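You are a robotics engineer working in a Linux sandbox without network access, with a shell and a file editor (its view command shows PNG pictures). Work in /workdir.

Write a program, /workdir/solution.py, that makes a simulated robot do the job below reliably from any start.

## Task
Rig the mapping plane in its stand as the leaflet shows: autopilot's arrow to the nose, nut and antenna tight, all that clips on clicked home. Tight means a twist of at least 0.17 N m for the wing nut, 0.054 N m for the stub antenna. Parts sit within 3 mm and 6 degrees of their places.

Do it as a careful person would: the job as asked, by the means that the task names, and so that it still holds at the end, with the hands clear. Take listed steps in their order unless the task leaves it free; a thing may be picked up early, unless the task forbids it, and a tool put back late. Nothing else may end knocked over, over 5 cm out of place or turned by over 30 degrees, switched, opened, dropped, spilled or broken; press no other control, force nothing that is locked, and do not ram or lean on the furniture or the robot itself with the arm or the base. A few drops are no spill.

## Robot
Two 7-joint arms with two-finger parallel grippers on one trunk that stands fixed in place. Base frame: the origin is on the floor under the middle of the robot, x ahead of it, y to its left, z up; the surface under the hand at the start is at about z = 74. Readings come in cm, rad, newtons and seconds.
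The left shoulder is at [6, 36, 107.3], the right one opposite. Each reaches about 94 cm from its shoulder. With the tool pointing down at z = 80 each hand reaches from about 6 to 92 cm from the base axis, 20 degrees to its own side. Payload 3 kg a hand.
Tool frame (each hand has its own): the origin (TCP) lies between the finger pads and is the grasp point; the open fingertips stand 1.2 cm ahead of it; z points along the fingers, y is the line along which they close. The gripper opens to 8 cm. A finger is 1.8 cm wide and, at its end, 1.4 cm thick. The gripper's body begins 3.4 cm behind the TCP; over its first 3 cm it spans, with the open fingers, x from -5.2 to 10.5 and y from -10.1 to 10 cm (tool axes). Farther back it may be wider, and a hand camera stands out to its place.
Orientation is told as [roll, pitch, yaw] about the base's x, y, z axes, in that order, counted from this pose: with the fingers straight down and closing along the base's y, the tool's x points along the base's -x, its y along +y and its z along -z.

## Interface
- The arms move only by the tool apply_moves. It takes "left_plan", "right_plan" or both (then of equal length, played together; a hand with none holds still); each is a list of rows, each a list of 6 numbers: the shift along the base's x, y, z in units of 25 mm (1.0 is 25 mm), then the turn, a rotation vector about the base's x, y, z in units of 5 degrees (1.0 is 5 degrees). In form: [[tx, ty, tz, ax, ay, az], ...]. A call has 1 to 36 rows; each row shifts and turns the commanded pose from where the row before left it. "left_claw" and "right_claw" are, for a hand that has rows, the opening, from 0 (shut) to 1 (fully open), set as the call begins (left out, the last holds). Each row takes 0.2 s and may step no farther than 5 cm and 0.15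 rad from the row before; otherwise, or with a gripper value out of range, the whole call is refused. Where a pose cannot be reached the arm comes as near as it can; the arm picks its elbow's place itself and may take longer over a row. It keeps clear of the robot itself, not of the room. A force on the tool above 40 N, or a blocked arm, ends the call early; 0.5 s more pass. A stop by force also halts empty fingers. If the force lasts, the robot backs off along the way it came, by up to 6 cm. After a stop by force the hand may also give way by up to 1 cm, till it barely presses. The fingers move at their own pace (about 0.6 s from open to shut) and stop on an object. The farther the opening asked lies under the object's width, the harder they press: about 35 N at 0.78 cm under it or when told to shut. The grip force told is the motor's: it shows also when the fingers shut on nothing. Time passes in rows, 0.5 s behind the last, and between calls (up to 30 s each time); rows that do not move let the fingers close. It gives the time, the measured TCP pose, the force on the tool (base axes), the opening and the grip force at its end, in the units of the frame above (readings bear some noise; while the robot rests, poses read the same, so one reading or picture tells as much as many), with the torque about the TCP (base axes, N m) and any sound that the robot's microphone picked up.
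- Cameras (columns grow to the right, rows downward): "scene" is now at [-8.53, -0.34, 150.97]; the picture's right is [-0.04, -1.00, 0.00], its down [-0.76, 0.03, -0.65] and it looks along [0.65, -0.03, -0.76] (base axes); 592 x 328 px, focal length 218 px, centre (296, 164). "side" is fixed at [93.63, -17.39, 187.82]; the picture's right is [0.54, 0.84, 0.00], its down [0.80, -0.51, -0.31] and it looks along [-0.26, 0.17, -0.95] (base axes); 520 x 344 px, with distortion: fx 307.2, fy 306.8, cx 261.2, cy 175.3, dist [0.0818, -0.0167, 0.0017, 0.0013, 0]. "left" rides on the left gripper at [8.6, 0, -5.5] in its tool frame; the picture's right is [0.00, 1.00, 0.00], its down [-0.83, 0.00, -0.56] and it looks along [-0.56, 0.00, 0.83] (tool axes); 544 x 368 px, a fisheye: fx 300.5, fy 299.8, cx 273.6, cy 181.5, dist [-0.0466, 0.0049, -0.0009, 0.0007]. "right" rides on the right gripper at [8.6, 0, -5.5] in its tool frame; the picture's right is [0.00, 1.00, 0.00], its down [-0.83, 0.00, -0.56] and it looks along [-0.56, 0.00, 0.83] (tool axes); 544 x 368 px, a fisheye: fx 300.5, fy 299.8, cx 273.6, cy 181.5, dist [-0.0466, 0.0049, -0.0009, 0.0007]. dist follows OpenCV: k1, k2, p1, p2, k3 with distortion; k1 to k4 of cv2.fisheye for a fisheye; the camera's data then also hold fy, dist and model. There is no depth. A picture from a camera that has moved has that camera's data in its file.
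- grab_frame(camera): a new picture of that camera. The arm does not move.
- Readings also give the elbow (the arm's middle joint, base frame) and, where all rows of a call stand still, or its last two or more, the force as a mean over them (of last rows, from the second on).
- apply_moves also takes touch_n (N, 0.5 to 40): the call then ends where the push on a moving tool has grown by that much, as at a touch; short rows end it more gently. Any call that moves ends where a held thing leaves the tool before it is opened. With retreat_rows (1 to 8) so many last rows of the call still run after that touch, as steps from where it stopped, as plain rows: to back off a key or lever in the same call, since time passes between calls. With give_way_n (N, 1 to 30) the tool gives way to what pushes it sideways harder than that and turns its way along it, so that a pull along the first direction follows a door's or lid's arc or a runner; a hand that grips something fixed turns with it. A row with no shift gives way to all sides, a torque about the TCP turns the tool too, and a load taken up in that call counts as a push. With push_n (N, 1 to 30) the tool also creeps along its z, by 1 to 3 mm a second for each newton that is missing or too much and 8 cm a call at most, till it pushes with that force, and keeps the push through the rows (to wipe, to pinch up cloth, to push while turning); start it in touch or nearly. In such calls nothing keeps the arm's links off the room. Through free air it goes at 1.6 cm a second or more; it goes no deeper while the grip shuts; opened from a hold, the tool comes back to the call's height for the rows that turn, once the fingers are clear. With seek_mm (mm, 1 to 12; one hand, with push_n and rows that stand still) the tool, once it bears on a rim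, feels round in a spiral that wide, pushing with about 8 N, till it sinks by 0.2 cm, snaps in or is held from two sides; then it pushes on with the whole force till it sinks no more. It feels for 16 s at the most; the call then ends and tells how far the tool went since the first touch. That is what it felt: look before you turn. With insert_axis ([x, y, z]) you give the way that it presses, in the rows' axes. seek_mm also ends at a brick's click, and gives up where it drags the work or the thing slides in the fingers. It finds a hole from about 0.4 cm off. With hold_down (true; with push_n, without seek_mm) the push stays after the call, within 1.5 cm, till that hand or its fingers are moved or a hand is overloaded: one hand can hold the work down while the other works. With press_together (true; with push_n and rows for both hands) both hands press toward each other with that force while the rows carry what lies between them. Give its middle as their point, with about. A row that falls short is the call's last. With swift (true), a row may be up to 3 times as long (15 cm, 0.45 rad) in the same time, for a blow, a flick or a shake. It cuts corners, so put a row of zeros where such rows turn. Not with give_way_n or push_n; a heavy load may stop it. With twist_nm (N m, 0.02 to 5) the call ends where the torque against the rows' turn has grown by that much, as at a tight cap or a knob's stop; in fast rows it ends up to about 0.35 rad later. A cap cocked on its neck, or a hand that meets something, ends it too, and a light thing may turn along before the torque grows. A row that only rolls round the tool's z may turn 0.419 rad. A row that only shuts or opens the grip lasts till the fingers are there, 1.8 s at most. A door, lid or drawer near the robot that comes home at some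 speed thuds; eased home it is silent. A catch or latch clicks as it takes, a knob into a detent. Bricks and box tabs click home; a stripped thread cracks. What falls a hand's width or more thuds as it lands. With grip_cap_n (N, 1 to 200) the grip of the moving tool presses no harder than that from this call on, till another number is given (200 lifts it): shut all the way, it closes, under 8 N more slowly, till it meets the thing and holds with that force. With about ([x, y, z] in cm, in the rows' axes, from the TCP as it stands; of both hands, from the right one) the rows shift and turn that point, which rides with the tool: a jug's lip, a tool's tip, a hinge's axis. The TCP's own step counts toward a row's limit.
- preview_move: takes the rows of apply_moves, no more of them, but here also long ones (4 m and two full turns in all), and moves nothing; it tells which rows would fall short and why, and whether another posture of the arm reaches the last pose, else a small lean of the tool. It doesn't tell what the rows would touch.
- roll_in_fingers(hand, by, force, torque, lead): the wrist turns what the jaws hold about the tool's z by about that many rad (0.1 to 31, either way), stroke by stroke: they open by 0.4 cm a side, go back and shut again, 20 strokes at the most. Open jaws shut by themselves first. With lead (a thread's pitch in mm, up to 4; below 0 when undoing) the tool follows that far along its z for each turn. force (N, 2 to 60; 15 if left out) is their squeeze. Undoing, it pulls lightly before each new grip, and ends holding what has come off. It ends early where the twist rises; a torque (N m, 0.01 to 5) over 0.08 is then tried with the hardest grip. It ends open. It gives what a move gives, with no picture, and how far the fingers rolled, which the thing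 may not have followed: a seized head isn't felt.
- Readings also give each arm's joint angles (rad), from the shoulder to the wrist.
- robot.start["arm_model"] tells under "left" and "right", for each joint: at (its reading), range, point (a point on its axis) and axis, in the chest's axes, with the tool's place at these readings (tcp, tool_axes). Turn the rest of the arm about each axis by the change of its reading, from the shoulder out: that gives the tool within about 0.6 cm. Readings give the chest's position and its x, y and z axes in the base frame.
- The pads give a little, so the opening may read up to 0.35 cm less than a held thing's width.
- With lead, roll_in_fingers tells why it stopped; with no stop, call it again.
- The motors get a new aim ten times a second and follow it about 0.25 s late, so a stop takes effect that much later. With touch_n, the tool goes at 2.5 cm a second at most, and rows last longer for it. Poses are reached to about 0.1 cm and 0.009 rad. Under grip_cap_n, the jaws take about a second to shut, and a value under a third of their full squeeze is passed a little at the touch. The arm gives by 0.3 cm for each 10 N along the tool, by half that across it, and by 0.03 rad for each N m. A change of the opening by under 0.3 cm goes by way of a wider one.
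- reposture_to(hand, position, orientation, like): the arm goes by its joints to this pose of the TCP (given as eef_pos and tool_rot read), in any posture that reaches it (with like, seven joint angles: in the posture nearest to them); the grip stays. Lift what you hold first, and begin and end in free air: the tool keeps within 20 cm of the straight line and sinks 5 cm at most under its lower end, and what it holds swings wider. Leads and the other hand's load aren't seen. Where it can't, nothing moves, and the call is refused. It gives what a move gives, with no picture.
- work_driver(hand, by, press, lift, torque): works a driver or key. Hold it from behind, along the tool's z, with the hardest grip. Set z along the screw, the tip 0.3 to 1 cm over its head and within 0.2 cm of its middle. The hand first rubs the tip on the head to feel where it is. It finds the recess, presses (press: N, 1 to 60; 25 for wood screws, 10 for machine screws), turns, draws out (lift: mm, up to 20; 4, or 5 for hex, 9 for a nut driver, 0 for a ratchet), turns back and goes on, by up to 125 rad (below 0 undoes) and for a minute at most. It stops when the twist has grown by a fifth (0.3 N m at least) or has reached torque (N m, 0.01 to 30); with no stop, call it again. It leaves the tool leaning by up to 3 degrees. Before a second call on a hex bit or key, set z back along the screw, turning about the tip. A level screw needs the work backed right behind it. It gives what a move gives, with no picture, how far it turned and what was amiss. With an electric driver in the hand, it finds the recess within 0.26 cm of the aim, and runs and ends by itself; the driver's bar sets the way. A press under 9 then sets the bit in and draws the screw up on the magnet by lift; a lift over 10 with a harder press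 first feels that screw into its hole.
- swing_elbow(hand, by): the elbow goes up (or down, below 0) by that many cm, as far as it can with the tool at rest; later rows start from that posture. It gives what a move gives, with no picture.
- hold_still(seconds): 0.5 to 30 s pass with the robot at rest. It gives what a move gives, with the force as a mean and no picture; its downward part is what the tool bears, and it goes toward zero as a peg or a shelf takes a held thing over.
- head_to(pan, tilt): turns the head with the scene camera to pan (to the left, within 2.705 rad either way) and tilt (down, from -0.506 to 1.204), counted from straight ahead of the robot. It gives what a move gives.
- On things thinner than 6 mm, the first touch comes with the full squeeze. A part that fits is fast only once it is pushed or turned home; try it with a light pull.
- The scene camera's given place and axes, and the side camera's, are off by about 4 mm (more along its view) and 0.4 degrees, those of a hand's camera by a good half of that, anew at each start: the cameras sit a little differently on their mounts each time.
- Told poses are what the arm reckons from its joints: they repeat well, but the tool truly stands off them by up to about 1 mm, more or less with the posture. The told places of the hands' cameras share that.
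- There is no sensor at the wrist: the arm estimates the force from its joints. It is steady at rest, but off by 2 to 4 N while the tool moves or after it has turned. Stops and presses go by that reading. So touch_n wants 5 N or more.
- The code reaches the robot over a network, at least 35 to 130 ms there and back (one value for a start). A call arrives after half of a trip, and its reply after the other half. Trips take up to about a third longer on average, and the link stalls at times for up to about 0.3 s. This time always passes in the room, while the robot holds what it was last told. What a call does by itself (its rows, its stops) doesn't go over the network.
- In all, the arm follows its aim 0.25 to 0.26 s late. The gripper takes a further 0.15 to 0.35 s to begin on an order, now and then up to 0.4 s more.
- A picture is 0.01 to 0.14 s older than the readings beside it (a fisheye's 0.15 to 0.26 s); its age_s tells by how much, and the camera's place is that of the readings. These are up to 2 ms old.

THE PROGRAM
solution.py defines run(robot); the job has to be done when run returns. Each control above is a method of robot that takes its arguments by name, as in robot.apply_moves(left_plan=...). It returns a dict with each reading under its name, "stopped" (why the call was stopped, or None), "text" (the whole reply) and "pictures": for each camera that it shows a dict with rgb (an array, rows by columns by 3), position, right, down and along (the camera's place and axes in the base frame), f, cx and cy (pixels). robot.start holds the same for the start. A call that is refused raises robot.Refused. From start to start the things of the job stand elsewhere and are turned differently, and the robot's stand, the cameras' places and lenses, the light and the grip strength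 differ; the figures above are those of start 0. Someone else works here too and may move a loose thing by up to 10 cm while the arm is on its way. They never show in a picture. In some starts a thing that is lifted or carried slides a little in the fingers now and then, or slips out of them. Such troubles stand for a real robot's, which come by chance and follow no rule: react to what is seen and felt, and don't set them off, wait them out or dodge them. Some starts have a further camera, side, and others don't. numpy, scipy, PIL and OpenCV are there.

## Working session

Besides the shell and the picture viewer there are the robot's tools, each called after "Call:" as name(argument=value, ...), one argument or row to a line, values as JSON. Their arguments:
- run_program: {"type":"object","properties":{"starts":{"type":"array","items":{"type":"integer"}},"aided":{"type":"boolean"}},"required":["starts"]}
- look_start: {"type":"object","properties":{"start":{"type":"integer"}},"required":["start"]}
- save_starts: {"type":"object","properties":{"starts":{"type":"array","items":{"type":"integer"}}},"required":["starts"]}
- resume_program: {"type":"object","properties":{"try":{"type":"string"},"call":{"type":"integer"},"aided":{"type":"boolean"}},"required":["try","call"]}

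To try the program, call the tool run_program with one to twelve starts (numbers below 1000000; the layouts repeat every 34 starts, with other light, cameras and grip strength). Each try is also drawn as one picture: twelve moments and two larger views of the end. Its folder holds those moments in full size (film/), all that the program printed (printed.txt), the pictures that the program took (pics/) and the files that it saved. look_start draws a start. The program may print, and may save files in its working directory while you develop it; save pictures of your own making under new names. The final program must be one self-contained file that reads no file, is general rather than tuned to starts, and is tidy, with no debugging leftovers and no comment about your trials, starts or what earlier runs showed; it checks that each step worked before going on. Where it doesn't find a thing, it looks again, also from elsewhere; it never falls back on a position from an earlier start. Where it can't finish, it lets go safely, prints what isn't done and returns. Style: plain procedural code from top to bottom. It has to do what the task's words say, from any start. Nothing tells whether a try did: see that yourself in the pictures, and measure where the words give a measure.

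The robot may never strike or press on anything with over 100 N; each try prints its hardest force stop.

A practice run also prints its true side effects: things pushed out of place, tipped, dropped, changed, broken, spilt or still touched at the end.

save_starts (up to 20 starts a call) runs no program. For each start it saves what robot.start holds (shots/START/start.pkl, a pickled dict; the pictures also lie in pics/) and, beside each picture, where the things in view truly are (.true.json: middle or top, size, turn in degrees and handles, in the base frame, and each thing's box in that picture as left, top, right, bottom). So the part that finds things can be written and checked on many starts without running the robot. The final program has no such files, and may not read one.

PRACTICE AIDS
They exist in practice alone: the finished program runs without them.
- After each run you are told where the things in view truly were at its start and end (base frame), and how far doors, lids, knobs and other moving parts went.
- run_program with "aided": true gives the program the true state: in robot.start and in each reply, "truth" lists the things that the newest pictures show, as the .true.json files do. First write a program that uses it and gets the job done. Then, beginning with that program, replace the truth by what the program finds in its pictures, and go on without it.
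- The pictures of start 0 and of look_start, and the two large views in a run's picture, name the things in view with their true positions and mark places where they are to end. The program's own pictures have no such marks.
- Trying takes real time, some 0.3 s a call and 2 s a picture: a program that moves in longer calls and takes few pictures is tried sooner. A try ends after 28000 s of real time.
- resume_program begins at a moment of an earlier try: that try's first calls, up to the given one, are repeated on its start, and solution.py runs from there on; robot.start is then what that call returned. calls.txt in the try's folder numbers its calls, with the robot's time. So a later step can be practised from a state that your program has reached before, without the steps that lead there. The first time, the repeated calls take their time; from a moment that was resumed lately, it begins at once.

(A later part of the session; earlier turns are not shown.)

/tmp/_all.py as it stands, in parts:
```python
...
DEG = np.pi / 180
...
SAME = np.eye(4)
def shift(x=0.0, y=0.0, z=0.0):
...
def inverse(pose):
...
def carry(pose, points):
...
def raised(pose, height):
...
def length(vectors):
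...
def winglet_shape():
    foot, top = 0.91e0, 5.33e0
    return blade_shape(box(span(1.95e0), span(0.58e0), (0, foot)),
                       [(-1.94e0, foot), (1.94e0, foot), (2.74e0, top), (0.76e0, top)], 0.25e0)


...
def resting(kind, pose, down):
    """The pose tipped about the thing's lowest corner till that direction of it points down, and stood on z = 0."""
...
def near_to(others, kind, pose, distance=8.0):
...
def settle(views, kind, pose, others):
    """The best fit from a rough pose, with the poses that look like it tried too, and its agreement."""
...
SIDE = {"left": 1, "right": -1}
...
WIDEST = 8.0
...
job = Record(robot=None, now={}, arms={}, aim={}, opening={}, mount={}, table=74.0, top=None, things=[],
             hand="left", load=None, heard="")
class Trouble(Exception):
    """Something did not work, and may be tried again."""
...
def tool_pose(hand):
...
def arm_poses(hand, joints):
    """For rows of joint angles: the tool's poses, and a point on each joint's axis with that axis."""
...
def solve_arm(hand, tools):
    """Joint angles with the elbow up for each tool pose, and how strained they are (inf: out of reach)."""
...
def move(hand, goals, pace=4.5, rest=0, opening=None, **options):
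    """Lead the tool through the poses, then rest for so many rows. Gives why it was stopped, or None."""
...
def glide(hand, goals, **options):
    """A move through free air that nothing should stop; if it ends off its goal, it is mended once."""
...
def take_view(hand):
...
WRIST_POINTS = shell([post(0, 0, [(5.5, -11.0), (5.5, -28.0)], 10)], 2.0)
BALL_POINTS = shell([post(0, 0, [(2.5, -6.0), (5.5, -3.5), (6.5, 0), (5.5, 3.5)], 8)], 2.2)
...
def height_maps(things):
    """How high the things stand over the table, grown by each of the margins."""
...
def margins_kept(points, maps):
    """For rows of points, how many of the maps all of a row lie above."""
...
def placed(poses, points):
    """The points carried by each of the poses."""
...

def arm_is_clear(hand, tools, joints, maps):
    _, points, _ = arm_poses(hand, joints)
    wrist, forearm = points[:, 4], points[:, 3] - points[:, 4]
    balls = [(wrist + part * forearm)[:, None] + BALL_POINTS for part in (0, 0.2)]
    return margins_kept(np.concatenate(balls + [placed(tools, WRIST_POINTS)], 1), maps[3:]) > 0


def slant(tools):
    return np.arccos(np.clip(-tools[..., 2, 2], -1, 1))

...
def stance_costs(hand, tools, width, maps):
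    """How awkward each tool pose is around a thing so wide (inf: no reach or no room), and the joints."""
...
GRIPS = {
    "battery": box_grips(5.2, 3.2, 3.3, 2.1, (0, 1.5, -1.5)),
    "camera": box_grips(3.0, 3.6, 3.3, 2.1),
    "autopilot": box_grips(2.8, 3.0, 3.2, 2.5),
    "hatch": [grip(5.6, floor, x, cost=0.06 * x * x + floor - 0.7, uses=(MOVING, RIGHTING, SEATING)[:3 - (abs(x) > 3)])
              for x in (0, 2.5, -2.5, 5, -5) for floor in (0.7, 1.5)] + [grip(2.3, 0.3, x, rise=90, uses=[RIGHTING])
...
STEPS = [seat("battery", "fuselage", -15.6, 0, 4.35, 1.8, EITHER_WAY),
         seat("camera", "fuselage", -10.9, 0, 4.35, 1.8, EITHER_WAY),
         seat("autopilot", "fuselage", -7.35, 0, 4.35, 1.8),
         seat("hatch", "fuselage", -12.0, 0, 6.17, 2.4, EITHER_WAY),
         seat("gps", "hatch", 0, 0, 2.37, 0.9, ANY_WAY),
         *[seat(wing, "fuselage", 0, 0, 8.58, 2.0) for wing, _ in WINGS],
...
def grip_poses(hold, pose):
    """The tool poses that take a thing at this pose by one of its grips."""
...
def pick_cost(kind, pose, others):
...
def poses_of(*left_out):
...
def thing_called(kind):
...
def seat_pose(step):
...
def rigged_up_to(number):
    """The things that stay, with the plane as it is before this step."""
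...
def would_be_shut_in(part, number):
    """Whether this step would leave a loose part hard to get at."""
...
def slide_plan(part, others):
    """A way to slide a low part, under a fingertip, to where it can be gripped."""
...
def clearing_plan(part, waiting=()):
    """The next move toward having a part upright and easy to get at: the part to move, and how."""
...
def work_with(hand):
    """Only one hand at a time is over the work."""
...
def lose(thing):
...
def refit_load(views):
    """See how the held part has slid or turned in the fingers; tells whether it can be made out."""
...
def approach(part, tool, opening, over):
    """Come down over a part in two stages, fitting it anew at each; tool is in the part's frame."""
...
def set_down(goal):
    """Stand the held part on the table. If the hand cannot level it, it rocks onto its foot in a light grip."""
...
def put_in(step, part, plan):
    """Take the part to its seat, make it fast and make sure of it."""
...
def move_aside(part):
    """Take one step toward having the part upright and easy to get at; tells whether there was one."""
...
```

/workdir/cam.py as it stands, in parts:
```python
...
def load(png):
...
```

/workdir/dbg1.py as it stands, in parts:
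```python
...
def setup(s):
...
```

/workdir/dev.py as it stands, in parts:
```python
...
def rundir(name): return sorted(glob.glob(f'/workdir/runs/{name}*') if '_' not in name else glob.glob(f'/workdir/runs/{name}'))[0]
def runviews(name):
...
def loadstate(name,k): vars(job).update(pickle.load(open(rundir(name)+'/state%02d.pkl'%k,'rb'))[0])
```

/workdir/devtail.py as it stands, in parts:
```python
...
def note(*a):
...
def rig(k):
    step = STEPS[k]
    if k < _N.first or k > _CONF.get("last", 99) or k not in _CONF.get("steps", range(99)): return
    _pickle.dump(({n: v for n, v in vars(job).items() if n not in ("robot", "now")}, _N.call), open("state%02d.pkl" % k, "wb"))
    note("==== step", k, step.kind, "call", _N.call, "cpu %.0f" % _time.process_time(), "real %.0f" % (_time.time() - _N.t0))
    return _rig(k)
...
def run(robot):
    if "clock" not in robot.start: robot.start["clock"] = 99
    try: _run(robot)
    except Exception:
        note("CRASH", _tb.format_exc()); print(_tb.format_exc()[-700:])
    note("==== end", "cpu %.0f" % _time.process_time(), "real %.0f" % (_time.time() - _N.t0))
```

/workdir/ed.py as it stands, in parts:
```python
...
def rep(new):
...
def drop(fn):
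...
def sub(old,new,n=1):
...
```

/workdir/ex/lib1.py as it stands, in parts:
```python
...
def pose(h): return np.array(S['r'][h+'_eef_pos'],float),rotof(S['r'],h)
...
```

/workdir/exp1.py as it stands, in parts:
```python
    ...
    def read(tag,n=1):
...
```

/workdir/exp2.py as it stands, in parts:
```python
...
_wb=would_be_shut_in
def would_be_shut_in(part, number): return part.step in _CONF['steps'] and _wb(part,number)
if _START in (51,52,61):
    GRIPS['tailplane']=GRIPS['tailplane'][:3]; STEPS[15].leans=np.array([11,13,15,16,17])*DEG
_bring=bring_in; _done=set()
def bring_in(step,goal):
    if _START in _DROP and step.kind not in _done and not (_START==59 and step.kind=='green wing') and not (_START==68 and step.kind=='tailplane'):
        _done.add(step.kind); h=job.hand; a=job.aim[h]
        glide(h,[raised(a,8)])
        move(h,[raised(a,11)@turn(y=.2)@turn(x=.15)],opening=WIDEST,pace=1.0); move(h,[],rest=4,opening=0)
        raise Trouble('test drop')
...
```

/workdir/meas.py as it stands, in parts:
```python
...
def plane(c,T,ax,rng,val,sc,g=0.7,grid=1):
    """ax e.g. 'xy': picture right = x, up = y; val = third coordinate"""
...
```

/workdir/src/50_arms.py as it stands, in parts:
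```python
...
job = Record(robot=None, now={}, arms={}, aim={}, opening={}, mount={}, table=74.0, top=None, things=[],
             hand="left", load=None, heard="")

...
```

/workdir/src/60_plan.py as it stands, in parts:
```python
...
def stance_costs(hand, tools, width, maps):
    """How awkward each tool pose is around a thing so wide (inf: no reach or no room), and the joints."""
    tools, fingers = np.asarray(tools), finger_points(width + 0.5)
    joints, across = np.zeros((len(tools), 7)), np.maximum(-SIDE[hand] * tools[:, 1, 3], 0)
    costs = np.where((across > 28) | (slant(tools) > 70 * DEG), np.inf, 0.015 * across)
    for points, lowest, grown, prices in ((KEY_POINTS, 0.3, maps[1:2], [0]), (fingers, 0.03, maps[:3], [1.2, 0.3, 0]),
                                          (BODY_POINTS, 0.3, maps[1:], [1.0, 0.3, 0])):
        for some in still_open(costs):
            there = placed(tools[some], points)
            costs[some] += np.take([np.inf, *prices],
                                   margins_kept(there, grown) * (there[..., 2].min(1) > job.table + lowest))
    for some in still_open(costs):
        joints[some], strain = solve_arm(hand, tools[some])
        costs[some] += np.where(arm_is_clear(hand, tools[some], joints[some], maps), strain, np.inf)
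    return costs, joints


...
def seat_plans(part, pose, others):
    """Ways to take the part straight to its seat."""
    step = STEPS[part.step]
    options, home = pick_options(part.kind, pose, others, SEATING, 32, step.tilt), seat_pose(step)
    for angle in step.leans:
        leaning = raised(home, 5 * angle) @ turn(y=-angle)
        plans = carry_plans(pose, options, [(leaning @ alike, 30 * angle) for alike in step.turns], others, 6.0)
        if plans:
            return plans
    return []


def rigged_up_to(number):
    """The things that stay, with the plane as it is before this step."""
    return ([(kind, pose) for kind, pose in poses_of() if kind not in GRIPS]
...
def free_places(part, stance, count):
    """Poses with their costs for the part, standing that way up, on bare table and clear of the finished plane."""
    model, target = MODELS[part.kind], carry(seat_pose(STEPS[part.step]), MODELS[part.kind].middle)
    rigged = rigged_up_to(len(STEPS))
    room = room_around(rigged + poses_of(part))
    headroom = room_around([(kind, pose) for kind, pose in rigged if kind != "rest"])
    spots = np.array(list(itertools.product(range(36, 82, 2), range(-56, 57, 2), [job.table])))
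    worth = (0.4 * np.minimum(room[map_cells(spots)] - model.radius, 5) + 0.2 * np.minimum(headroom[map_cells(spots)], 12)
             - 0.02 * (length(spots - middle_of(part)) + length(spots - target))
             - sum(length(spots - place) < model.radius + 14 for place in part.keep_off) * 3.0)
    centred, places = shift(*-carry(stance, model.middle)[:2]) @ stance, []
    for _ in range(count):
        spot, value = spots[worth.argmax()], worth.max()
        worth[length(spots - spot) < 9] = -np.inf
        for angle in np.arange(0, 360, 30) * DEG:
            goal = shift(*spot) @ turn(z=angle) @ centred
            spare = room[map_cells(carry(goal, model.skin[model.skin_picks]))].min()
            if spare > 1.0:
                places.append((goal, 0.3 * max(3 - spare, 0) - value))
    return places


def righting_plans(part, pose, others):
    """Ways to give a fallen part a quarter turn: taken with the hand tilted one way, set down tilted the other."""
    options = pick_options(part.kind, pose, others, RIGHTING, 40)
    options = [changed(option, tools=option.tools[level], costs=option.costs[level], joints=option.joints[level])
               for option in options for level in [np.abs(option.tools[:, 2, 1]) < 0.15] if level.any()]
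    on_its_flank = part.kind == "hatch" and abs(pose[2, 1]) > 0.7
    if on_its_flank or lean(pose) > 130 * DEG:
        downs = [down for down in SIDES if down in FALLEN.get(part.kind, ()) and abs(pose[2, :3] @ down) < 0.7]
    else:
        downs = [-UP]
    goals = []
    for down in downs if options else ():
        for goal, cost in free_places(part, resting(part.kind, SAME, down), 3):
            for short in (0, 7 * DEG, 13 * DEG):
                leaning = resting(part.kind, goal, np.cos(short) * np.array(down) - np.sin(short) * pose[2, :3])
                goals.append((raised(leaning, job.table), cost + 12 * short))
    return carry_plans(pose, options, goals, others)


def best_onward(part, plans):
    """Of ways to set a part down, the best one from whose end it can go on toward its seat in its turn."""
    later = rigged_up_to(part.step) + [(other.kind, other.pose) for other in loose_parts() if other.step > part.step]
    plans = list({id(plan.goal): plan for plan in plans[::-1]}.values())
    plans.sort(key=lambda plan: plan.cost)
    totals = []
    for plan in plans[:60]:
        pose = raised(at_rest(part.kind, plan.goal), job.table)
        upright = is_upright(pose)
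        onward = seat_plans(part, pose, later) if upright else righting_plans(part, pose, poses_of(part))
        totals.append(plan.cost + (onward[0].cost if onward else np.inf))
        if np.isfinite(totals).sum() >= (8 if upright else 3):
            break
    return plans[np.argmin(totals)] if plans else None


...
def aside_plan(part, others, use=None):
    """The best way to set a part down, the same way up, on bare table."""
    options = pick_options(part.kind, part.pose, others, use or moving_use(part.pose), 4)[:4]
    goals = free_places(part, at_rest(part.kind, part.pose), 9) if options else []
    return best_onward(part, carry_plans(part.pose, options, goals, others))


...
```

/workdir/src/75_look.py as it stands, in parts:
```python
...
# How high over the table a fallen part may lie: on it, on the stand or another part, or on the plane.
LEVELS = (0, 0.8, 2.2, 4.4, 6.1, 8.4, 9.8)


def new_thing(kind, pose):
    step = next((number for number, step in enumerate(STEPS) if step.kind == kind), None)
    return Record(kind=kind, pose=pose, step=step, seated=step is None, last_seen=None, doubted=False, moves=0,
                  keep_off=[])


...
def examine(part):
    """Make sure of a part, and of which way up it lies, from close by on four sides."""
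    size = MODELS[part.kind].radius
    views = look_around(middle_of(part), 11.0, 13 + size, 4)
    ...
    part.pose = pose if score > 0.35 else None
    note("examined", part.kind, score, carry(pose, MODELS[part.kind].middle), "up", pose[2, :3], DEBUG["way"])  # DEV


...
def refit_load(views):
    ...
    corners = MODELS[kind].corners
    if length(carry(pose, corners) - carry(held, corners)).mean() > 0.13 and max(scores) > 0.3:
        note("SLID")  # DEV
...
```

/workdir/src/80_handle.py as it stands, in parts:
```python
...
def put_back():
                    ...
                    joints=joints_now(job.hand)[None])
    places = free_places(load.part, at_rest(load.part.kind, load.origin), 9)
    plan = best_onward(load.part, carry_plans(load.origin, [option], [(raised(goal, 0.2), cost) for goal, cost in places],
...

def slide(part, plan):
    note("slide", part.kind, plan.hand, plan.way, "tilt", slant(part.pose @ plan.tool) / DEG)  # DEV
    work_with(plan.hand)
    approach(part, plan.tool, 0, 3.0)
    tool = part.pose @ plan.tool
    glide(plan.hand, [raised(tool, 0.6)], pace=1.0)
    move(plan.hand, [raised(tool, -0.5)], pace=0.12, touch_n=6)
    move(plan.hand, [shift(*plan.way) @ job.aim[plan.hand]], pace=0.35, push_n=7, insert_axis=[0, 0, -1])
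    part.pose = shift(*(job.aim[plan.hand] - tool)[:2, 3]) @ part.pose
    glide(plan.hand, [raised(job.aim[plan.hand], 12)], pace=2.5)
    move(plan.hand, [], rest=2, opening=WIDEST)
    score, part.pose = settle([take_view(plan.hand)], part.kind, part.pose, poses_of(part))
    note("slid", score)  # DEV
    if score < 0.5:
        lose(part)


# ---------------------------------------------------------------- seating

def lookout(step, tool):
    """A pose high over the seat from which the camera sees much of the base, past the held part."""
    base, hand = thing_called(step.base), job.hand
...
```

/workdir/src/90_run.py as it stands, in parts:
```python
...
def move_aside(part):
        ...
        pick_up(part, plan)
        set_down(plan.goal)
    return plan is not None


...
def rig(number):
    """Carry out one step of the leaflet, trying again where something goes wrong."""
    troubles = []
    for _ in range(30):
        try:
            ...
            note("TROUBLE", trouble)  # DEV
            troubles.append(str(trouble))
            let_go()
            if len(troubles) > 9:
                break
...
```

View /workdir/v/a.png

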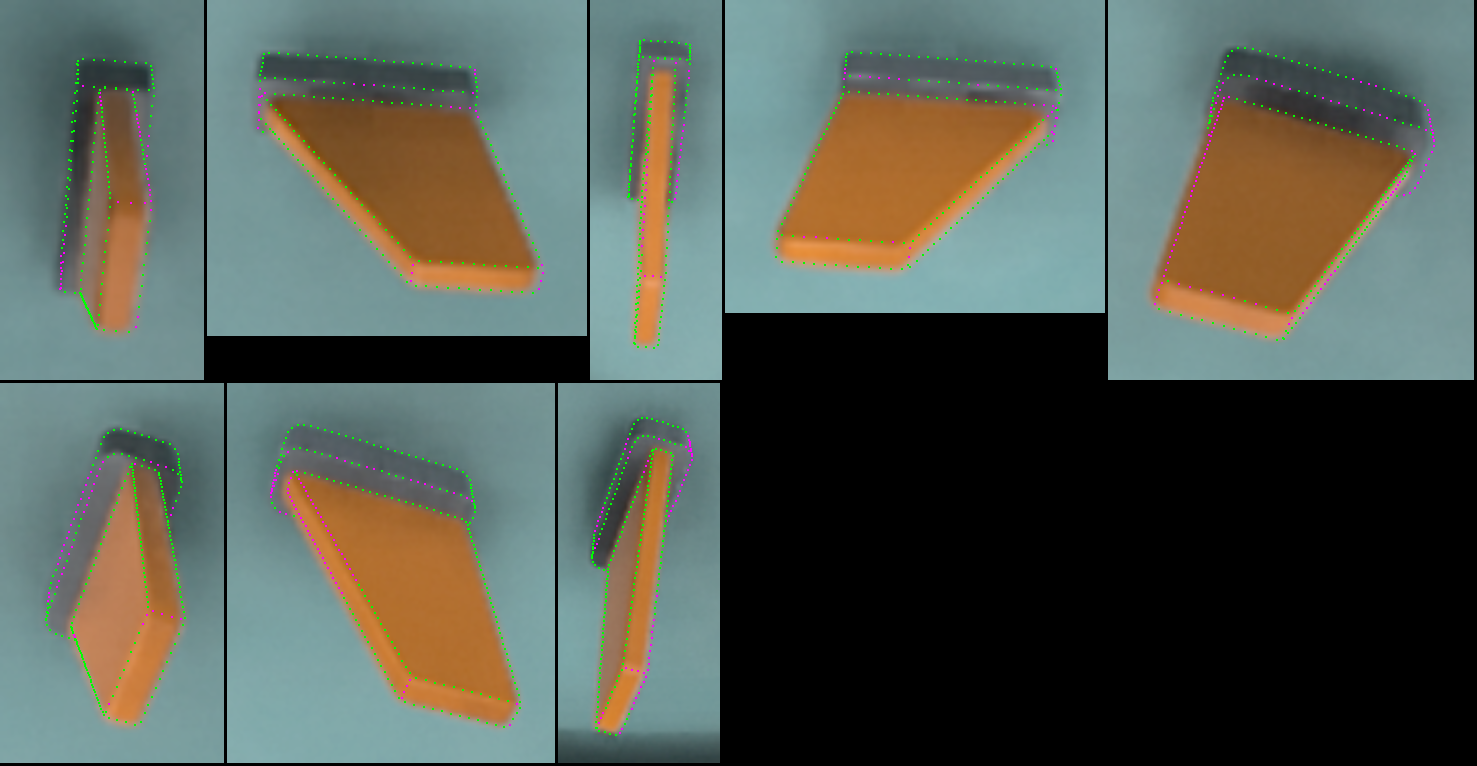

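```bash
cd /workdir && cat > e9.py <<'EOF'
from ed import *
sub('[(-1.94e0, foot), (1.94e0, foot), (2.74e0, top), (0.76e0, top)], 0.25e0)','[(-1.76e0, foot), (1.94e0, foot), (2.72e0, top), (0.76e0, top)], 0.22e0)')
rep('''
def arm_is_clear(hand, tools, joints, maps):
    """Whether the wrist and the forearm, which bulges toward the other arm, pass over all things."""
    _, points, axes = arm_poses(hand, joints)
    wrist, forearm, inward = points[:, 4], points[:, 3] - points[:, 4], -SIDE[hand] * axes[:, 5]
    balls = [(wrist + part * forearm + bulge * inward)[:, None] + BALL_POINTS
             for part, bulge in ((0, 0), (0, 7.5), (0.2, 5), (0.4, 0))]
    return margins_kept(np.concatenate(balls + [placed(tools, WRIST_POINTS)], 1), maps[3:]) > 0
''')
EOF
python e9.py; cat > dbg6.py <<'EOF'
from dev import *
import re
loadstate('012_start27',15)
V=runviews('012_start27')
L=open(rundir('012_start27')+'/log.txt').read()
for n in [int(n) for n in re.findall(r'view (\d+)\nin hand winglet',L)]:
    v=V[n]; k,p=v.load[0]
    job.load=Record(part=Record(kind=k),held=inverse(v.tool)@p,hold=GRIPS[k][0]); refit_load([v])
part=thing_called('tailplane')
print([(n,would_be_shut_in(part,n)) for n in (3,6,10,14)])
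job.load=None
for k in (6,14):
    loadstate('012_start27',k); part=thing_called('tailplane'); print(k,part.moves,part.pose is not None and part.pose[:3,3]); t=time.time(); r=clearing_plan(part); print(r and (r[0].kind,r[1].cost,getattr(r[1],'way',0)),time.time()-t)
EOF
timeout 500 python dbg6.py
```

```text
in hand winglet wide [ 0.329  0.005 -0.323] [ 0.381 -3.387 -0.077] 0.7636672546863004 tight [ 0.03   0.    -0.092] [ 0.254 -0.954 -0.018] 0.773653015807639
in hand winglet wide [-0.075 -0.002 -0.123] [ 0.246  3.709 -0.06 ] 0.6893192457457555 tight [-0.003 -0.001 -0.17 ] [ 0.208  1.864 -0.076] 0.6871476222622147
SLID
in hand winglet wide [-0.011 -0.003 -0.213] [ 0.365  3.683 -0.205] 0.7632383369698273 tight [ 0.003 -0.005 -0.22 ] [ 0.273  2.556 -0.149] 0.7608168618320301
SLID
in hand winglet wide [-0.005 -0.003 -0.218] [ 0.37   6.    -0.295] 0.7407312874564195 tight [ 0.005 -0.004 -0.227] [ 0.27   4.191 -0.165] 0.7363238147468748
SLID
in hand winglet wide [ 0.014  0.001 -0.22 ] [0.333 5.401 0.246] 0.6842301231534071 tight [ 0.008  0.003 -0.219] [0.184 4.244 0.008] 0.687705771886629
SLID
in hand winglet wide [ 0.015 -0.003 -0.04 ] [0.097 1.667 0.314] 0.6756145888244869 tight [ 0.006  0.    -0.035] [0.013 1.386 0.089] 0.672605955941563
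[(3, False), (6, True), (10, False), (14, False)]
6 0 [ 92.295 -38.168  73.982]
('red wing', np.float64(2.5584651722332983), array([2.487, 6.005, 0.   ])) 26.776337146759033
14 6 [ 92.295 -38.168  73.982]
('tailplane', np.float64(2.9558698616746133), array([-8.315,  3.444,  0.   ])) 8.352532863616943
```

```bash
cd /workdir && cat > e9.py <<'EOF'
from ed import *
sub('''    if length(carry(pose, corners) - carry(held, corners)).mean() > 0.13 and max(scores) > 0.3:''',
'''    least = 0.35 if kind in EDGE_ON else 0.15
    if length(carry(pose, corners) - carry(held, corners)).mean() > least and max(scores) > 0.3:''')
sub('''LEVELS = (0, 0.8, 2.2, 4.4, 6.1, 8.4, 9.8)
''','''LEVELS = (0, 0.8, 2.2, 4.4, 6.1, 8.4, 9.8)

# In the fingers these show only their edge, so a small slide cannot be told.
EDGE_ON = ("winglet", "fin")
''')
sub('''def would_be_shut_in(part, number):''','''def access_cost(part, others):
    cost = pick_cost(part.kind, part.pose, others)
    slid = None if cost < np.inf else slide_plan(part, others)
    return 8 + slid.cost if slid else cost


def would_be_shut_in(part, number):''')
rep('''
def would_be_shut_in(part, number):
    """Whether this step would leave a loose part hard to get at."""
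    step = STEPS[number]
    if number < 3 or not near_to([(step.kind, seat_pose(step))], part.kind, part.pose, 22.0):
        return False
    after = access_cost(part, rigged_up_to(number + 1))
    return after > 2.2 and after >= access_cost(part, rigged_up_to(number)) + 0.8
''')
sub('range(36, 82, 2), range(-56, 57, 2)','range(36, 85, 2), range(-62, 63, 2)')
sub('''    for _ in range(count):
        spot, value = spots[worth.argmax()], worth.max()
''','''    for side in (1, -1) * count:
        best = np.where(side * spots[:, 1] >= 0, worth, -np.inf).argmax()
        spot, value = spots[best], worth[best]
''')
sub('''"""Poses with their costs for the part, standing that way up, on bare table and clear of the finished plane."""''',
'''"""Poses and costs for the part, standing that way up, at so many bare spots on each side of the plane."""''')
sub('resting(part.kind, SAME, down), 3)','resting(part.kind, SAME, down), 2)')
sub('part.pose), 9) if options','part.pose), 6) if options')
sub('load.origin), 9)','load.origin), 6)')
sub('''0.015 * across)
''','''0.015 * across)
    for pose in job.bad_spots:
        costs += 3 * (length((tools - pose)[:, :3, 3]) < 4) * (np.abs(tools - pose)[:, :3, :3].max((1, 2)) < 0.2)
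''')
sub('''hand="left", load=None, heard="")''','''hand="left", load=None, heard="", last_view=None, bad_spots=[])''')
sub('''            troubles.append(str(trouble))
''','''            troubles.append(str(trouble))
            job.bad_spots.append(tool_pose(job.hand))
''')
sub('''    troubles = []
''','''    troubles, job.bad_spots = [], []
''')
rep('''
def slide(part, plan):
    note("slide", part.kind, plan.hand, plan.way, "tilt", slant(part.pose @ plan.tool) / DEG)  # DEV
    hand = plan.hand
    work_with(hand)
    approach(part, plan.tool, 0, 3.0)
    tool = part.pose @ plan.tool
    glide(hand, [raised(tool, 0.6)], pace=1.0)
    move(hand, [raised(tool, -0.5)], pace=0.12, touch_n=6)
    stopped = move(hand, [shift(*plan.way) @ job.aim[hand]], pace=0.35, push_n=7, insert_axis=[0, 0, -1])
    part.pose = shift(*(job.aim[hand] - tool)[:2, 3]) @ part.pose
    if stopped:
        lose(part)
        raise Trouble(stopped)
    glide(hand, [raised(job.aim[hand], 12)], pace=2.5)
    move(hand, [], rest=2, opening=WIDEST)
    score, part.pose = settle([take_view(hand)], part.kind, part.pose, poses_of(part))
    note("slid", score)  # DEV
    if score < 0.5:
        lose(part)
''')
EOF
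python e9.py; python -c "
import pickle; print(sorted(pickle.load(open('worlds.pkl','rb'))))"; (timeout 560 python sim.py 27 17 18 20 15 30 0 1 2 3 4 5 6 7 8 9 10 > v/s1.txt 2>&1 &  timeout 560 python sim.py 11 12 13 14 16 19 21 22 23 24 25 26 28 29 31 32 33 > v/s2.txt 2>&1; wait); cat v/s1.txt v/s2.txt | cut -c1-330
```

```text
[0, 1, 2, 3, 4, 5, 6, 7, 8, 9, 10, 11, 12, 13, 14, 15, 16, 17, 18, 19, 20, 21, 22, 23, 24, 25, 26, 27, 28, 29, 30, 31, 32, 33]
27: [autopilot t24] [pod t24] [winglet t8] [winglet t8] [SLIDE clamp 6 t22] [servo t30] [SLIDE tailplane 9 t24] [tailplane t0] tailplane(14.8 t41 L9) [fin t8] [antenna t30] antenna(1.7 t0 L1) 148s
17: [autopilot t8] [SLIDE nut 6 t38] [servo t31 ASKEW 1.2[0.2 1.  0.2] f1.1] [servo t0] [winglet t0] [SLIDE tailplane 7 t20] [tailplane t24] [fin t0] [nut t24] [pod t20] [winglet t0] tailplane(15.0 t41 L9) antenna(1.6 t0 L2) 188s
18: battery(5.1 t30 L0) [antenna t8] [antenna t0] [clamp t8] [nut t0] [SLIDE tailplane 7 t20] [tailplane t16] [pod t16] [winglet t8] [servo t0] [fin t0] [servo t16] [pod t22] [winglet t8] tailplane(14.8 t30 L13) antenna(1.9 t0 L1) 168s
11: [servo t16] [pod t30] [SLIDE clamp 2 t0] [clamp t0] [antenna t24] [nut t16] [SLIDE tailplane 9 t0] 280s
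12: [battery t0 ASKEW 0.0[0. 1. 0.] f2.2] [winglet t10 ASKEW 2.0[0.5 0.9 0.2] f3.7] [pod t24] [winglet t0] 17s
13: [SLIDE clamp 4 t8] [clamp t8] [antenna t0] 64s
14: [battery t24 ASKEW 0.4[-1.   0.2  0. ] f2.2] [autopilot t8] [pod t30] [winglet t16] [antenna t8] [clamp t16] servo(4.7 t30 L0) [fin t0] tailplane(7.2 t41 L0) 19s
16: [autopilot t0 ASKEW 1.4[-0.2  1.   0. ] f2.6] [clamp t16] [servo t46] [pod t0] [nut t16] [pod t21] [winglet t0] 20s
19: [camera t13 ASKEW 0.8[ 0.   1.  -0.2] f1.9] [SLIDE clamp 7 t16] [clamp t24] [tailplane t8] [servo t24] [pod t12] 53s
21: [camera t8] [pod t16] [clamp t30] [nut t16] [fin t0] [servo t30] [winglet t16] tailplane(6.4 t30 L0) 17s
22: [winglet t16 ASKEW 1.2[0.5 0.9 0. ] f3.9] [clamp t8] [servo t24] [winglet t8] [antenna t24] pod(4.6 t24 L0) 21s
23: [battery t54] [green wing t0] [fin t30 ASKEW 1.6[0.6 0.8 0. ] f6.4] [winglet t0] [winglet t8] [antenna t24] [servo t0] tailplane(12.5 t24 L15) fin(4.5 t36 L0) 17s
```

```bash
cd /workdir && cat > e9.py <<'EOF'
from ed import *
drop('access_cost')
rep('''
def would_be_shut_in(part, number):
    """Whether this step would leave a loose part hard to get at."""
    step = STEPS[number]
    if number < 3 or not near_to([(step.kind, seat_pose(step))], part.kind, part.pose, 22.0):
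        return False
    after = pick_cost(part.kind, part.pose, rigged_up_to(number + 1))
    return after > 2.2 and after >= pick_cost(part.kind, part.pose, rigged_up_to(number)) + 0.8
''')
sub('''    if plans:
        put_in(STEPS[number], part, plans[0])
    elif not move_aside(part):
        lose(part)
        raise Trouble(f"there is no way to get at the {part.kind}")
    return part.seated
''','''    if (not plans or plans[0].cost > 4.5 and not part.staged) and move_aside(part):
        return False
    if not plans:
        lose(part)
        raise Trouble(f"there is no way to get at the {part.kind}")
    put_in(STEPS[number], part, plans[0])
    return True
''')
sub('''        set_down(plan.goal)
    return plan''','''        set_down(plan.goal)
        part.staged = True
    return plan''')
sub("moves=0,\n                  keep_off=[])","moves=0,\n                  staged=False, keep_off=[])")
EOF
python e9.py; (timeout 560 python sim.py 27 17 18 20 15 30 0 1 2 3 4 5 6 7 8 9 10 > v/s1.txt 2>&1 &  timeout 560 python sim.py 11  14 21 23 24 25 26 28 29 31 32 33 > v/s2.txt 2>&1; wait); cat v/s1.txt v/s2.txt | sed 's/ASKEW \([0-9.]*\)\[[^]]*\] f[0-9.]*/ASKEW\1/g' | cut -c1-330
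```

```text
27: [autopilot t24] [antenna t24] [SLIDE clamp 4 t27] [red wing t0] [SLIDE tailplane 9 t16] [pod t16] [clamp t30] [winglet t8] [servo t30] [winglet t8] [tailplane t8] tailplane(14.7 t41 L9) [fin t8] antenna(1.7 t0 L1) 63s
17: [autopilot t8] [winglet t0] [SLIDE tailplane 7 t20] [hatch t16] [SLIDE nut 6 t38] [servo t31 ASKEW1.2] [servo t0] [tailplane t24] [fin t0] [nut t24] [pod t20] [winglet t0] tailplane(15.0 t41 L9) antenna(1.6 t0 L2) 55s
18: [battery t8] [SLIDE tailplane 7 t20] [antenna t8] [antenna t0] [clamp t8] [nut t0] [tailplane t16] [pod t16] [winglet t8] [servo t0] [fin t0] [servo t16] [pod t22] [winglet t8] tailplane(14.8 t30 L13) antenna(1.9 t0 L1) 28s
20: [SLIDE tailplane 9 t16] [winglet t0] [servo t8] [clamp t16] [nut t36] [servo t16] [pod t14] [winglet t0] [tailplane t8] tailplane(9.9 t36 L4) [antenna t24] 23s
15: [battery t19 ASKEW2.0] [autopilot t41] [SLIDE pod 7 t27] [winglet t0 ASKEW0.8] [servo t0 ASKEW0.8] [SLIDE tailplane 6 t8] [pod t24] [nut t24] [pod t30] [antenna t8] [tailplane t8] 27s
30: [winglet t10 ASKEW0.8] [SLIDE servo 9 t27] [clamp t24] [pod t8] [nut t30] 13s
0: [winglet t16] [antenna t8] [servo t24] [fin t8] [tailplane t16] tailplane(9.5 t16 L7) 13s
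1: [nut t16] [servo t8] [fin t0] [antenna t24] [clamp t0] [pod t22] 11s
2: [camera t8] [servo t36 ASKEW3.4] [antenna t0] [clamp t16] [winglet t8] [fin t8] 11s
3: [servo t26 ASKEW0.8] [pod t36] [winglet t8] [nut t24] [fin t0] [antenna t36] 14s
4: [hatch t46] [SLIDE clamp 6 t20] [nut t24] [winglet t16] [antenna t0] [fin t0] [pod t21] 18s
5: [winglet t0 ASKEW0.4] [servo t16 ASKEW0.8] [clamp t0] [servo t24] [pod t24] [nut t16] [antenna t16] 15s
6: [servo t0 ASKEW0.8] [clamp t16] [winglet t16] [fin t8] [winglet t0] 13s
7: [camera t41] [nut t30] [servo t46] [pod t14] [winglet t8] [servo t30] [pod t14] [fin t0] [tailplane t24] 16s
8: [nut t8] [servo t41] [pod t12] [fin t0] [winglet t0] [antenna t24] 15s
9: [battery t0] [clamp t24] [SLIDE tailplane 6 t0] [nut t24] [servo t0] [winglet t0] [antenna t24] 28s
10: [clamp t16] [pod t16] [pod t22] [winglet t8] [antenna t8] 12s
11: [SLIDE tailplane 9 t0] [SLIDE clamp 2 t0] [servo t16] [pod t30] [clamp t8] [antenna t24] [nut t16] 16s
14: [battery t24 ASKEW0.4] [autopilot t8] [pod t30] [winglet t16] [antenna t8] [clamp t16] [servo t30] [fin t0] [tailplane t41] 18s
21: [camera t8] [pod t16] [clamp t30] [nut t16] [fin t0] [servo t30] [winglet t16] [tailplane t36] 16s
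23: [battery t54] [green wing t0] [fin t30 ASKEW1.6] [winglet t0] [winglet t8] [antenna t24] [servo t0] [tailplane t24] tailplane(12.4 t41 L11) fin(4.5 t36 L0) 20s
24: [winglet t8 ASKEW0.8] [servo t36 ASKEW0.8] [SLIDE tailplane 4 t0] [pod t30] [nut t24] antenna(1.9 t0 L1) 21s
25: [nut t36] [servo t16] [antenna t8] [fin t0] 11s
26: [battery t10 ASKEW0.8] [servo t10 ASKEW2.2] [nut t16] [winglet t0] [antenna t30] 16s
28: [SLIDE tailplane 6 t0] [servo t8 ASKEW1.4] [servo t36] [winglet t16] [tailplane t36] 12s
29: [battery t19 ASKEW1.6] [winglet t10 ASKEW2.0] [servo t16] [antenna t8] 11s
31: [camera t41] [hatch t8] [winglet t0 ASKEW1.2] [clamp t30] [antenna t24] 11s
32: [autopilot t8] [servo t16] [winglet t24] [clamp t0] [nut t24] [fin t0] [pod t21] [antenna t0] [tailplane t8] 13s
33: [pod t16] [winglet t8] [winglet t0] [clamp t16] [servo t30] [tailplane t24] [antenna t16] 12s
```

```bash
cd /workdir && cat > e9.py <<'EOF'
from ed import *
sub('''    balls = [(wrist + part * forearm + bulge * inward)[:, None] + BALL_POINTS
             for part, bulge in ((0, 0), (0, 7.5), (0.2, 5), (0.4, 0))]''','''    balls = [(wrist + part * forearm + bulge * inward)[:, None] + size * BALL_POINTS
             for part, bulge, size in ((0, 0, 1), (0.2, 0, 1), (0, 8.7, 0.8), (0.17, 7.5, 0.65))]''')
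EOF
python e9.py; (timeout 560 python sim.py 0 23 24  > v/s1.txt 2>&1 &  timeout 560 python sim.py 20 18 > v/s2.txt 2>&1; wait); cat v/s1.txt v/s2.txt | sed 's/ASKEW \([0-9.]*\)\[[^]]*\] f[0-9.]*/ASKEW\1/g' | cut -c1-330; python -c "
import pickle,numpy as np
W=pickle.load(open('worlds.pkl','rb'))
print([(s,int(W[s][0][1][0,3]+.5),int(round(W[s][0][1][1,3]))) for s in sorted(W)])"
```

```text
0: [winglet t16] [antenna t8] [servo t24] [fin t8] [tailplane t16] tailplane(9.5 t16 L7) 14s
23: [battery t54] [green wing t0] [fin t30 ASKEW1.6] [winglet t0] [winglet t8] [antenna t24] [servo t0] [tailplane t24] tailplane(12.4 t41 L11) fin(4.5 t36 L0) 22s
24: [winglet t8 ASKEW0.8] [servo t36 ASKEW0.8] [SLIDE tailplane 4 t0] [pod t30] [nut t24] antenna(1.9 t0 L1) 22s
20: [SLIDE tailplane 9 t16] [winglet t0] [servo t8] [clamp t16] [nut t36] [servo t16] [pod t14] [winglet t0] [tailplane t8] tailplane(9.9 t36 L4) [antenna t24] 28s
18: [battery t8] [SLIDE tailplane 7 t20] [antenna t8] [antenna t0] [clamp t8] [nut t0] [tailplane t16] [pod t16] [winglet t8] [servo t0] [fin t0] [servo t16] [pod t22] [winglet t8] tailplane(14.8 t30 L13) antenna(1.9 t0 L1) 33s
[(0, 61, 10), (1, 61, -5), (2, 65, -5), (3, 55, 0), (4, 60, 0), (5, 51, 5), (6, 60, 0), (7, 65, -5), (8, 61, -5), (9, 55, 10), (10, 50, 5), (11, 61, -5), (12, 61, 5), (13, 61, 0), (14, 55, -5), (15, 55, 10), (16, 65, -5), (17, 71, 0), (18, 70, 0), (19, 61, 5), (20, 71, -5), (21, 61, -5), (22, 55, 0), (23, 65, 10), (24, 60, 15), (25, 61, -5), (26, 60, -5), (27, 70, 0), (28, 65, -5), (29, 60, -5), (30, 61, -5), (31, 51, 5), (32, 61, 10), (33, 60, 0)]
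```

```bash
cd /workdir && cat > dbg6.py <<'EOF'
from dbg1 import *
for s in (0,23,32):
  F=setup(s); step=STEPS[15]; home=seat_pose(step); maps=height_maps(rigged_up_to(15)); print(s,F[:3,3],(inverse(F)@thing_called('leaflet').pose)[:3,3])
  for hand,hold in (('left',GRIPS['tailplane'][0]),('left',GRIPS['tailplane'][3])):
    P=shift(50,30,74)
    tools=inverse(P)@grip_poses(hold,P); tools=tools[slant(tools)<47*DEG]
    T=home@tools
    j,s=solve_arm(hand,T); c,_=stance_costs(hand,T,5,maps); a=arm_is_clear(hand,T,j,maps)
    print(hand,[(int(np.round(np.degrees(np.arcsin(t[1,2])))),int(np.sign(t[1,0])),round(float(x),1),round(float(y),1),int(k)) for t,x,y,k in zip(tools,s,c,a) if x<np.inf])
EOF
timeout 300 python dbg6.py
```

```text
0 [60.549 10.085 74.105] [21.902 -1.93   0.284]
left [(0, 1, 0.0, 1.2, 1), (8, 1, 0.0, 1.2, 1), (-8, 1, 0.0, 1.2, 1), (16, 1, 0.0, 1.2, 1), (-16, 1, 0.0, 1.2, 1), (24, 1, 0.2, 1.7, 1), (-24, 1, 0.1, 1.3, 1), (30, 1, 0.7, 2.2, 1), (-30, 1, 0.1, 1.6, 1), (-36, 1, 0.2, 1.7, 1), (-41, 1, 0.3, 1.8, 1), (-46, 1, 0.3, 1.8, 1), (0, -1, 0.8, 2.0, 1), (-8, -1, 0.3, 1.5, 1), (-16, -1, 0.1, 1.3, 1), (-24, -1, 0.1, 1.3, 1), (-30, -1, 0.1, 1.6, 1), (-36, -1, 0.2, 1.7, 1), (-41, -1, 0.3, 1.8, 1), (-46, -1, 0.3, 1.8, 1)]
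left [(0, 1, 0.0, 1.2, 1), (8, 1, 0.0, 1.5, 1), (-8, 1, 0.0, 1.2, 1), (15, 1, 0.7, 1.3, 1), (-15, 1, 0.0, 1.2, 1), (-23, 1, 0.1, 1.3, 1), (-29, 1, 0.2, 1.7, 1), (-34, 1, 0.3, 1.8, 1), (-39, 1, 0.4, 1.9, 1), (-43, 1, 0.5, 2.7, 1), (-15, -1, 1.0, 2.2, 1), (-23, -1, 0.3, 1.5, 1), (-29, -1, 0.2, 1.7, 1), (-34, -1, 0.3, 1.8, 1), (-39, -1, 0.4, 1.9, 1), (-43, -1, 0.5, 2.7, 1)]
23 [65.392  9.899 73.927] [25.889  0.947  0.323]
left [(0, 1, 0.6, 1.8, 1), (-8, 1, 0.2, 1.4, 1), (-16, 1, 0.1, 1.3, 1), (-24, 1, 0.1, 1.3, 1), (-30, 1, 0.1, 1.3, 1), (-36, 1, 0.2, 1.4, 1), (-41, 1, 0.2, 1.4, 1), (-46, 1, 0.3, 1.5, 1), (0, -1, 1.3, 2.5, 1), (-8, -1, 0.5, 1.7, 1), (-16, -1, 0.2, 1.4, 1), (-24, -1, 0.1, 1.3, 1), (-30, -1, 0.1, 1.3, 1), (-36, -1, 0.2, 1.4, 1), (-41, -1, 0.2, 1.4, 1), (-46, -1, 0.3, 1.5, 1)]
left [(-8, 1, 0.2, 1.4, 1), (-15, 1, 0.0, 1.2, 1), (-23, 1, 0.1, 1.3, 1), (-29, 1, 0.1, 1.6, 1), (-34, 1, 0.2, 1.7, 1), (-39, 1, 0.3, 1.8, 1), (-43, 1, 0.4, 2.6, 1), (-23, -1, 0.5, 1.7, 1), (-29, -1, 0.2, 1.7, 1), (-34, -1, 0.2, 1.7, 1), (-39, -1, 0.3, 1.8, 1), (-43, -1, 0.4, 2.6, 1)]
32 [60.616  9.917 74.009] [25.942 -1.391 -0.058]
left [(0, 1, 0.0, 1.2, 1), (8, 1, 0.0, 1.2, 1), (-8, 1, 0.0, 1.2, 1), (16, 1, 0.0, 1.2, 1), (-16, 1, 0.0, 1.2, 1), (24, 1, 0.2, 1.4, 1), (-24, 1, 0.1, 1.3, 1), (30, 1, 0.7, 1.9, 1), (-30, 1, 0.1, 1.3, 1), (-36, 1, 0.2, 1.4, 1), (-41, 1, 0.3, 1.5, 1), (-46, 1, 0.3, 1.5, 1), (0, -1, 0.8, 2.0, 1), (-8, -1, 0.3, 1.5, 1), (-16, -1, 0.1, 1.3, 1), (-24, -1, 0.1, 1.3, 1), (-30, -1, 0.1, 1.3, 1), (-36, -1, 0.2, 1.4, 1), (-41, -1, 0.3, 1.5, 1), (-46, -1, 0.3, 1.5, 1)]
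left [(0, 1, 0.0, 1.2, 1), (8, 1, 0.0, 0.3, 1), (-8, 1, 0.0, 1.2, 1), (15, 1, 0.6, 0.9, 1), (-15, 1, 0.0, 1.2, 1), (-23, 1, 0.1, 1.3, 1), (-29, 1, 0.2, 1.7, 1), (-34, 1, 0.3, 1.8, 1), (-39, 1, 0.4, 1.9, 1), (-43, 1, 0.5, 1.8, 1), (-15, -1, 1.0, 2.2, 1), (-23, -1, 0.3, 1.5, 1), (-29, -1, 0.2, 1.7, 1), (-34, -1, 0.3, 1.8, 1), (-39, -1, 0.4, 1.9, 1), (-43, -1, 0.5, 1.8, 1)]
```

```bash
cd /workdir && cat > e9.py <<'EOF'
from ed import *
sub('''    for side in (1, -1) * count:
        best = np.where(side * spots[:, 1] >= 0, worth, -np.inf).argmax()
''','''    for strip in (0, 1, 2, 3) * count:
        best = np.where(np.digitize(spots[:, 1], (-27, 0, 27)) == strip, worth, -np.inf).argmax()
''')
sub('''at so many bare spots on each side of the plane."""''','''at so many bare spots in each strip of the table."""''')
sub('resting(part.kind, SAME, down), 2)','resting(part.kind, SAME, down), 1)')
sub('part.pose), 6) if options','part.pose), 4) if options')
sub('load.origin), 6)','load.origin), 4)')
sub('''    for plan in plans[:60]:''','''    for plan in plans:''')
sub('''        if np.isfinite(totals).sum() >= (8 if upright else 3):''','''        if np.isfinite(totals).sum() >= (8 if upright else 3) and (min(totals) < plan.cost + 4 or not upright):''')
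EOF
python e9.py; (timeout 560 python sim.py 0 23 24 27 17 7 32 1 > v/s1.txt 2>&1 &  timeout 560 python sim.py 20 18 9 14 21 15 30 > v/s2.txt 2>&1; wait); cat v/s1.txt v/s2.txt | sed 's/ASKEW \([0-9.]*\)\[[^]]*\] f[0-9.]*/ASKEW\1/g' | cut -c1-330
```

```text
0: [winglet t16] [antenna t8] [servo t24] [fin t8] [tailplane t16] tailplane(4.6 t24 L0) 18s
23: [battery t54] [green wing t0] [fin t30 ASKEW1.6] [winglet t0] [winglet t8] [antenna t16] [servo t0] [tailplane t24] fin(4.7 t36 L0) 27s
24: [winglet t8 ASKEW0.8] [servo t36 ASKEW0.8] [SLIDE tailplane 4 t0] [pod t30] [nut t24] antenna(1.9 t0 L1) 22s
27: [autopilot t24] [antenna t24] [SLIDE clamp 4 t27] [red wing t0] [SLIDE tailplane 9 t16] [pod t16] [clamp t30] [winglet t8] [servo t30] [winglet t8] [tailplane t0] tailplane(14.7 t41 L9) [fin t8] antenna(1.7 t0 L1) 77s
17: [autopilot t8] [winglet t0] [SLIDE tailplane 7 t20] [hatch t16] [SLIDE nut 6 t38] [servo t31 ASKEW1.2] [servo t0] [tailplane t24] [fin t0] [nut t24] [pod t20] [winglet t0] tailplane(15.0 t41 L9) antenna(1.6 t0 L2) 58s
7: [camera t41] [nut t30] [servo t46] [pod t14] [winglet t8] [servo t30] [pod t14] [fin t0] [tailplane t16] 15s
32: [autopilot t8] [servo t16] [winglet t24] [clamp t0] [nut t24] [fin t0] [pod t21] [antenna t0] [tailplane t8] 13s
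1: [nut t16] [servo t8] [fin t0] [antenna t24] [clamp t0] [pod t22] 12s
20: [SLIDE tailplane 9 t16] [winglet t0] [servo t8] [clamp t16] [nut t36] [servo t16] [pod t14] [winglet t0] [tailplane t8] tailplane(9.9 t36 L4) [antenna t24] 39s
18: [battery t8] [SLIDE tailplane 7 t20] [antenna t8] [antenna t0] [clamp t8] [nut t0] [tailplane t16] [pod t16] [winglet t8] [servo t0] [fin t0] [servo t16] [pod t22] [winglet t8] tailplane(14.8 t30 L13) antenna(1.9 t0 L1) 35s
9: [battery t0] [clamp t24] [SLIDE tailplane 6 t0] [nut t24] [servo t0] [winglet t0] [antenna t24] 27s
14: [battery t24 ASKEW0.4] [autopilot t8] [pod t30] [winglet t16] [antenna t8] [clamp t16] [servo t30] [fin t0] [tailplane t41] 18s
21: [camera t8] [pod t16] [clamp t30] [nut t16] [fin t0] [servo t30] [winglet t16] [tailplane t36] 14s
15: [battery t19 ASKEW2.0] [autopilot t41] [SLIDE pod 7 t27] [winglet t0 ASKEW0.8] [servo t8 ASKEW0.4] [SLIDE tailplane 6 t8] [pod t24] [nut t24] [pod t30] [antenna t8] [tailplane t8] 31s
30: [winglet t10 ASKEW0.8] [SLIDE servo 9 t27] [clamp t24] [pod t8] [nut t30] 15s
```

```bash
cd /workdir && python build.py && cat > sm.py <<'EOF'
"""sm.py RUN [tags]: short summary of the logs of a batch"""
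import sys,glob,re
for d in sorted(glob.glob(f'/workdir/runs/{sys.argv[1]}*'),key=lambda d:int(d.split('start')[-1].split('_')[0])):
    s=int(d.split('start')[-1].split('_')[0]); L=open(d+'/log.txt').read().split('\n'); out=[]; step=''; last=''
    for l in L:
        if l.startswith('==== step'): step=l.split()[2]
        elif l.startswith('pick'): last=re.match(r'pick (.*?) (left|right)',l)[1]
        elif l.startswith('TROUBLE'): out.append(f'{step}:T[{l[8:].replace("the ","").split(";")[0]}]')
        elif l.startswith('CRASH'): out.append(f'{step}:CRASH')
        elif l.startswith('seek'): out.append(f'{step}:seek')
        elif l.startswith('SLID'): out.append(f'{step}:slid({last})')
        elif l.startswith('examined'): out.append(f'{step}:ex({" ".join(l.split()[1:3])})')
        elif 'leant' in l or 'blocked' in l or 'REFUSED' in l: out.append(f'{step}:!!{l.split("|")[-1][:70]}')
        elif 'heard' in l and l.startswith('  #') and 'snap' not in l: out.append(f'{step}:{l[l.index("heard"):][:20]}')
        elif l.startswith('==== end'): out.append(l[9:])
    print(s,f'({s%34})',' '.join(out)[:int(sys.argv[2]) if len(sys.argv)>2 else 700])
EOF
```

```text
(no output)
```

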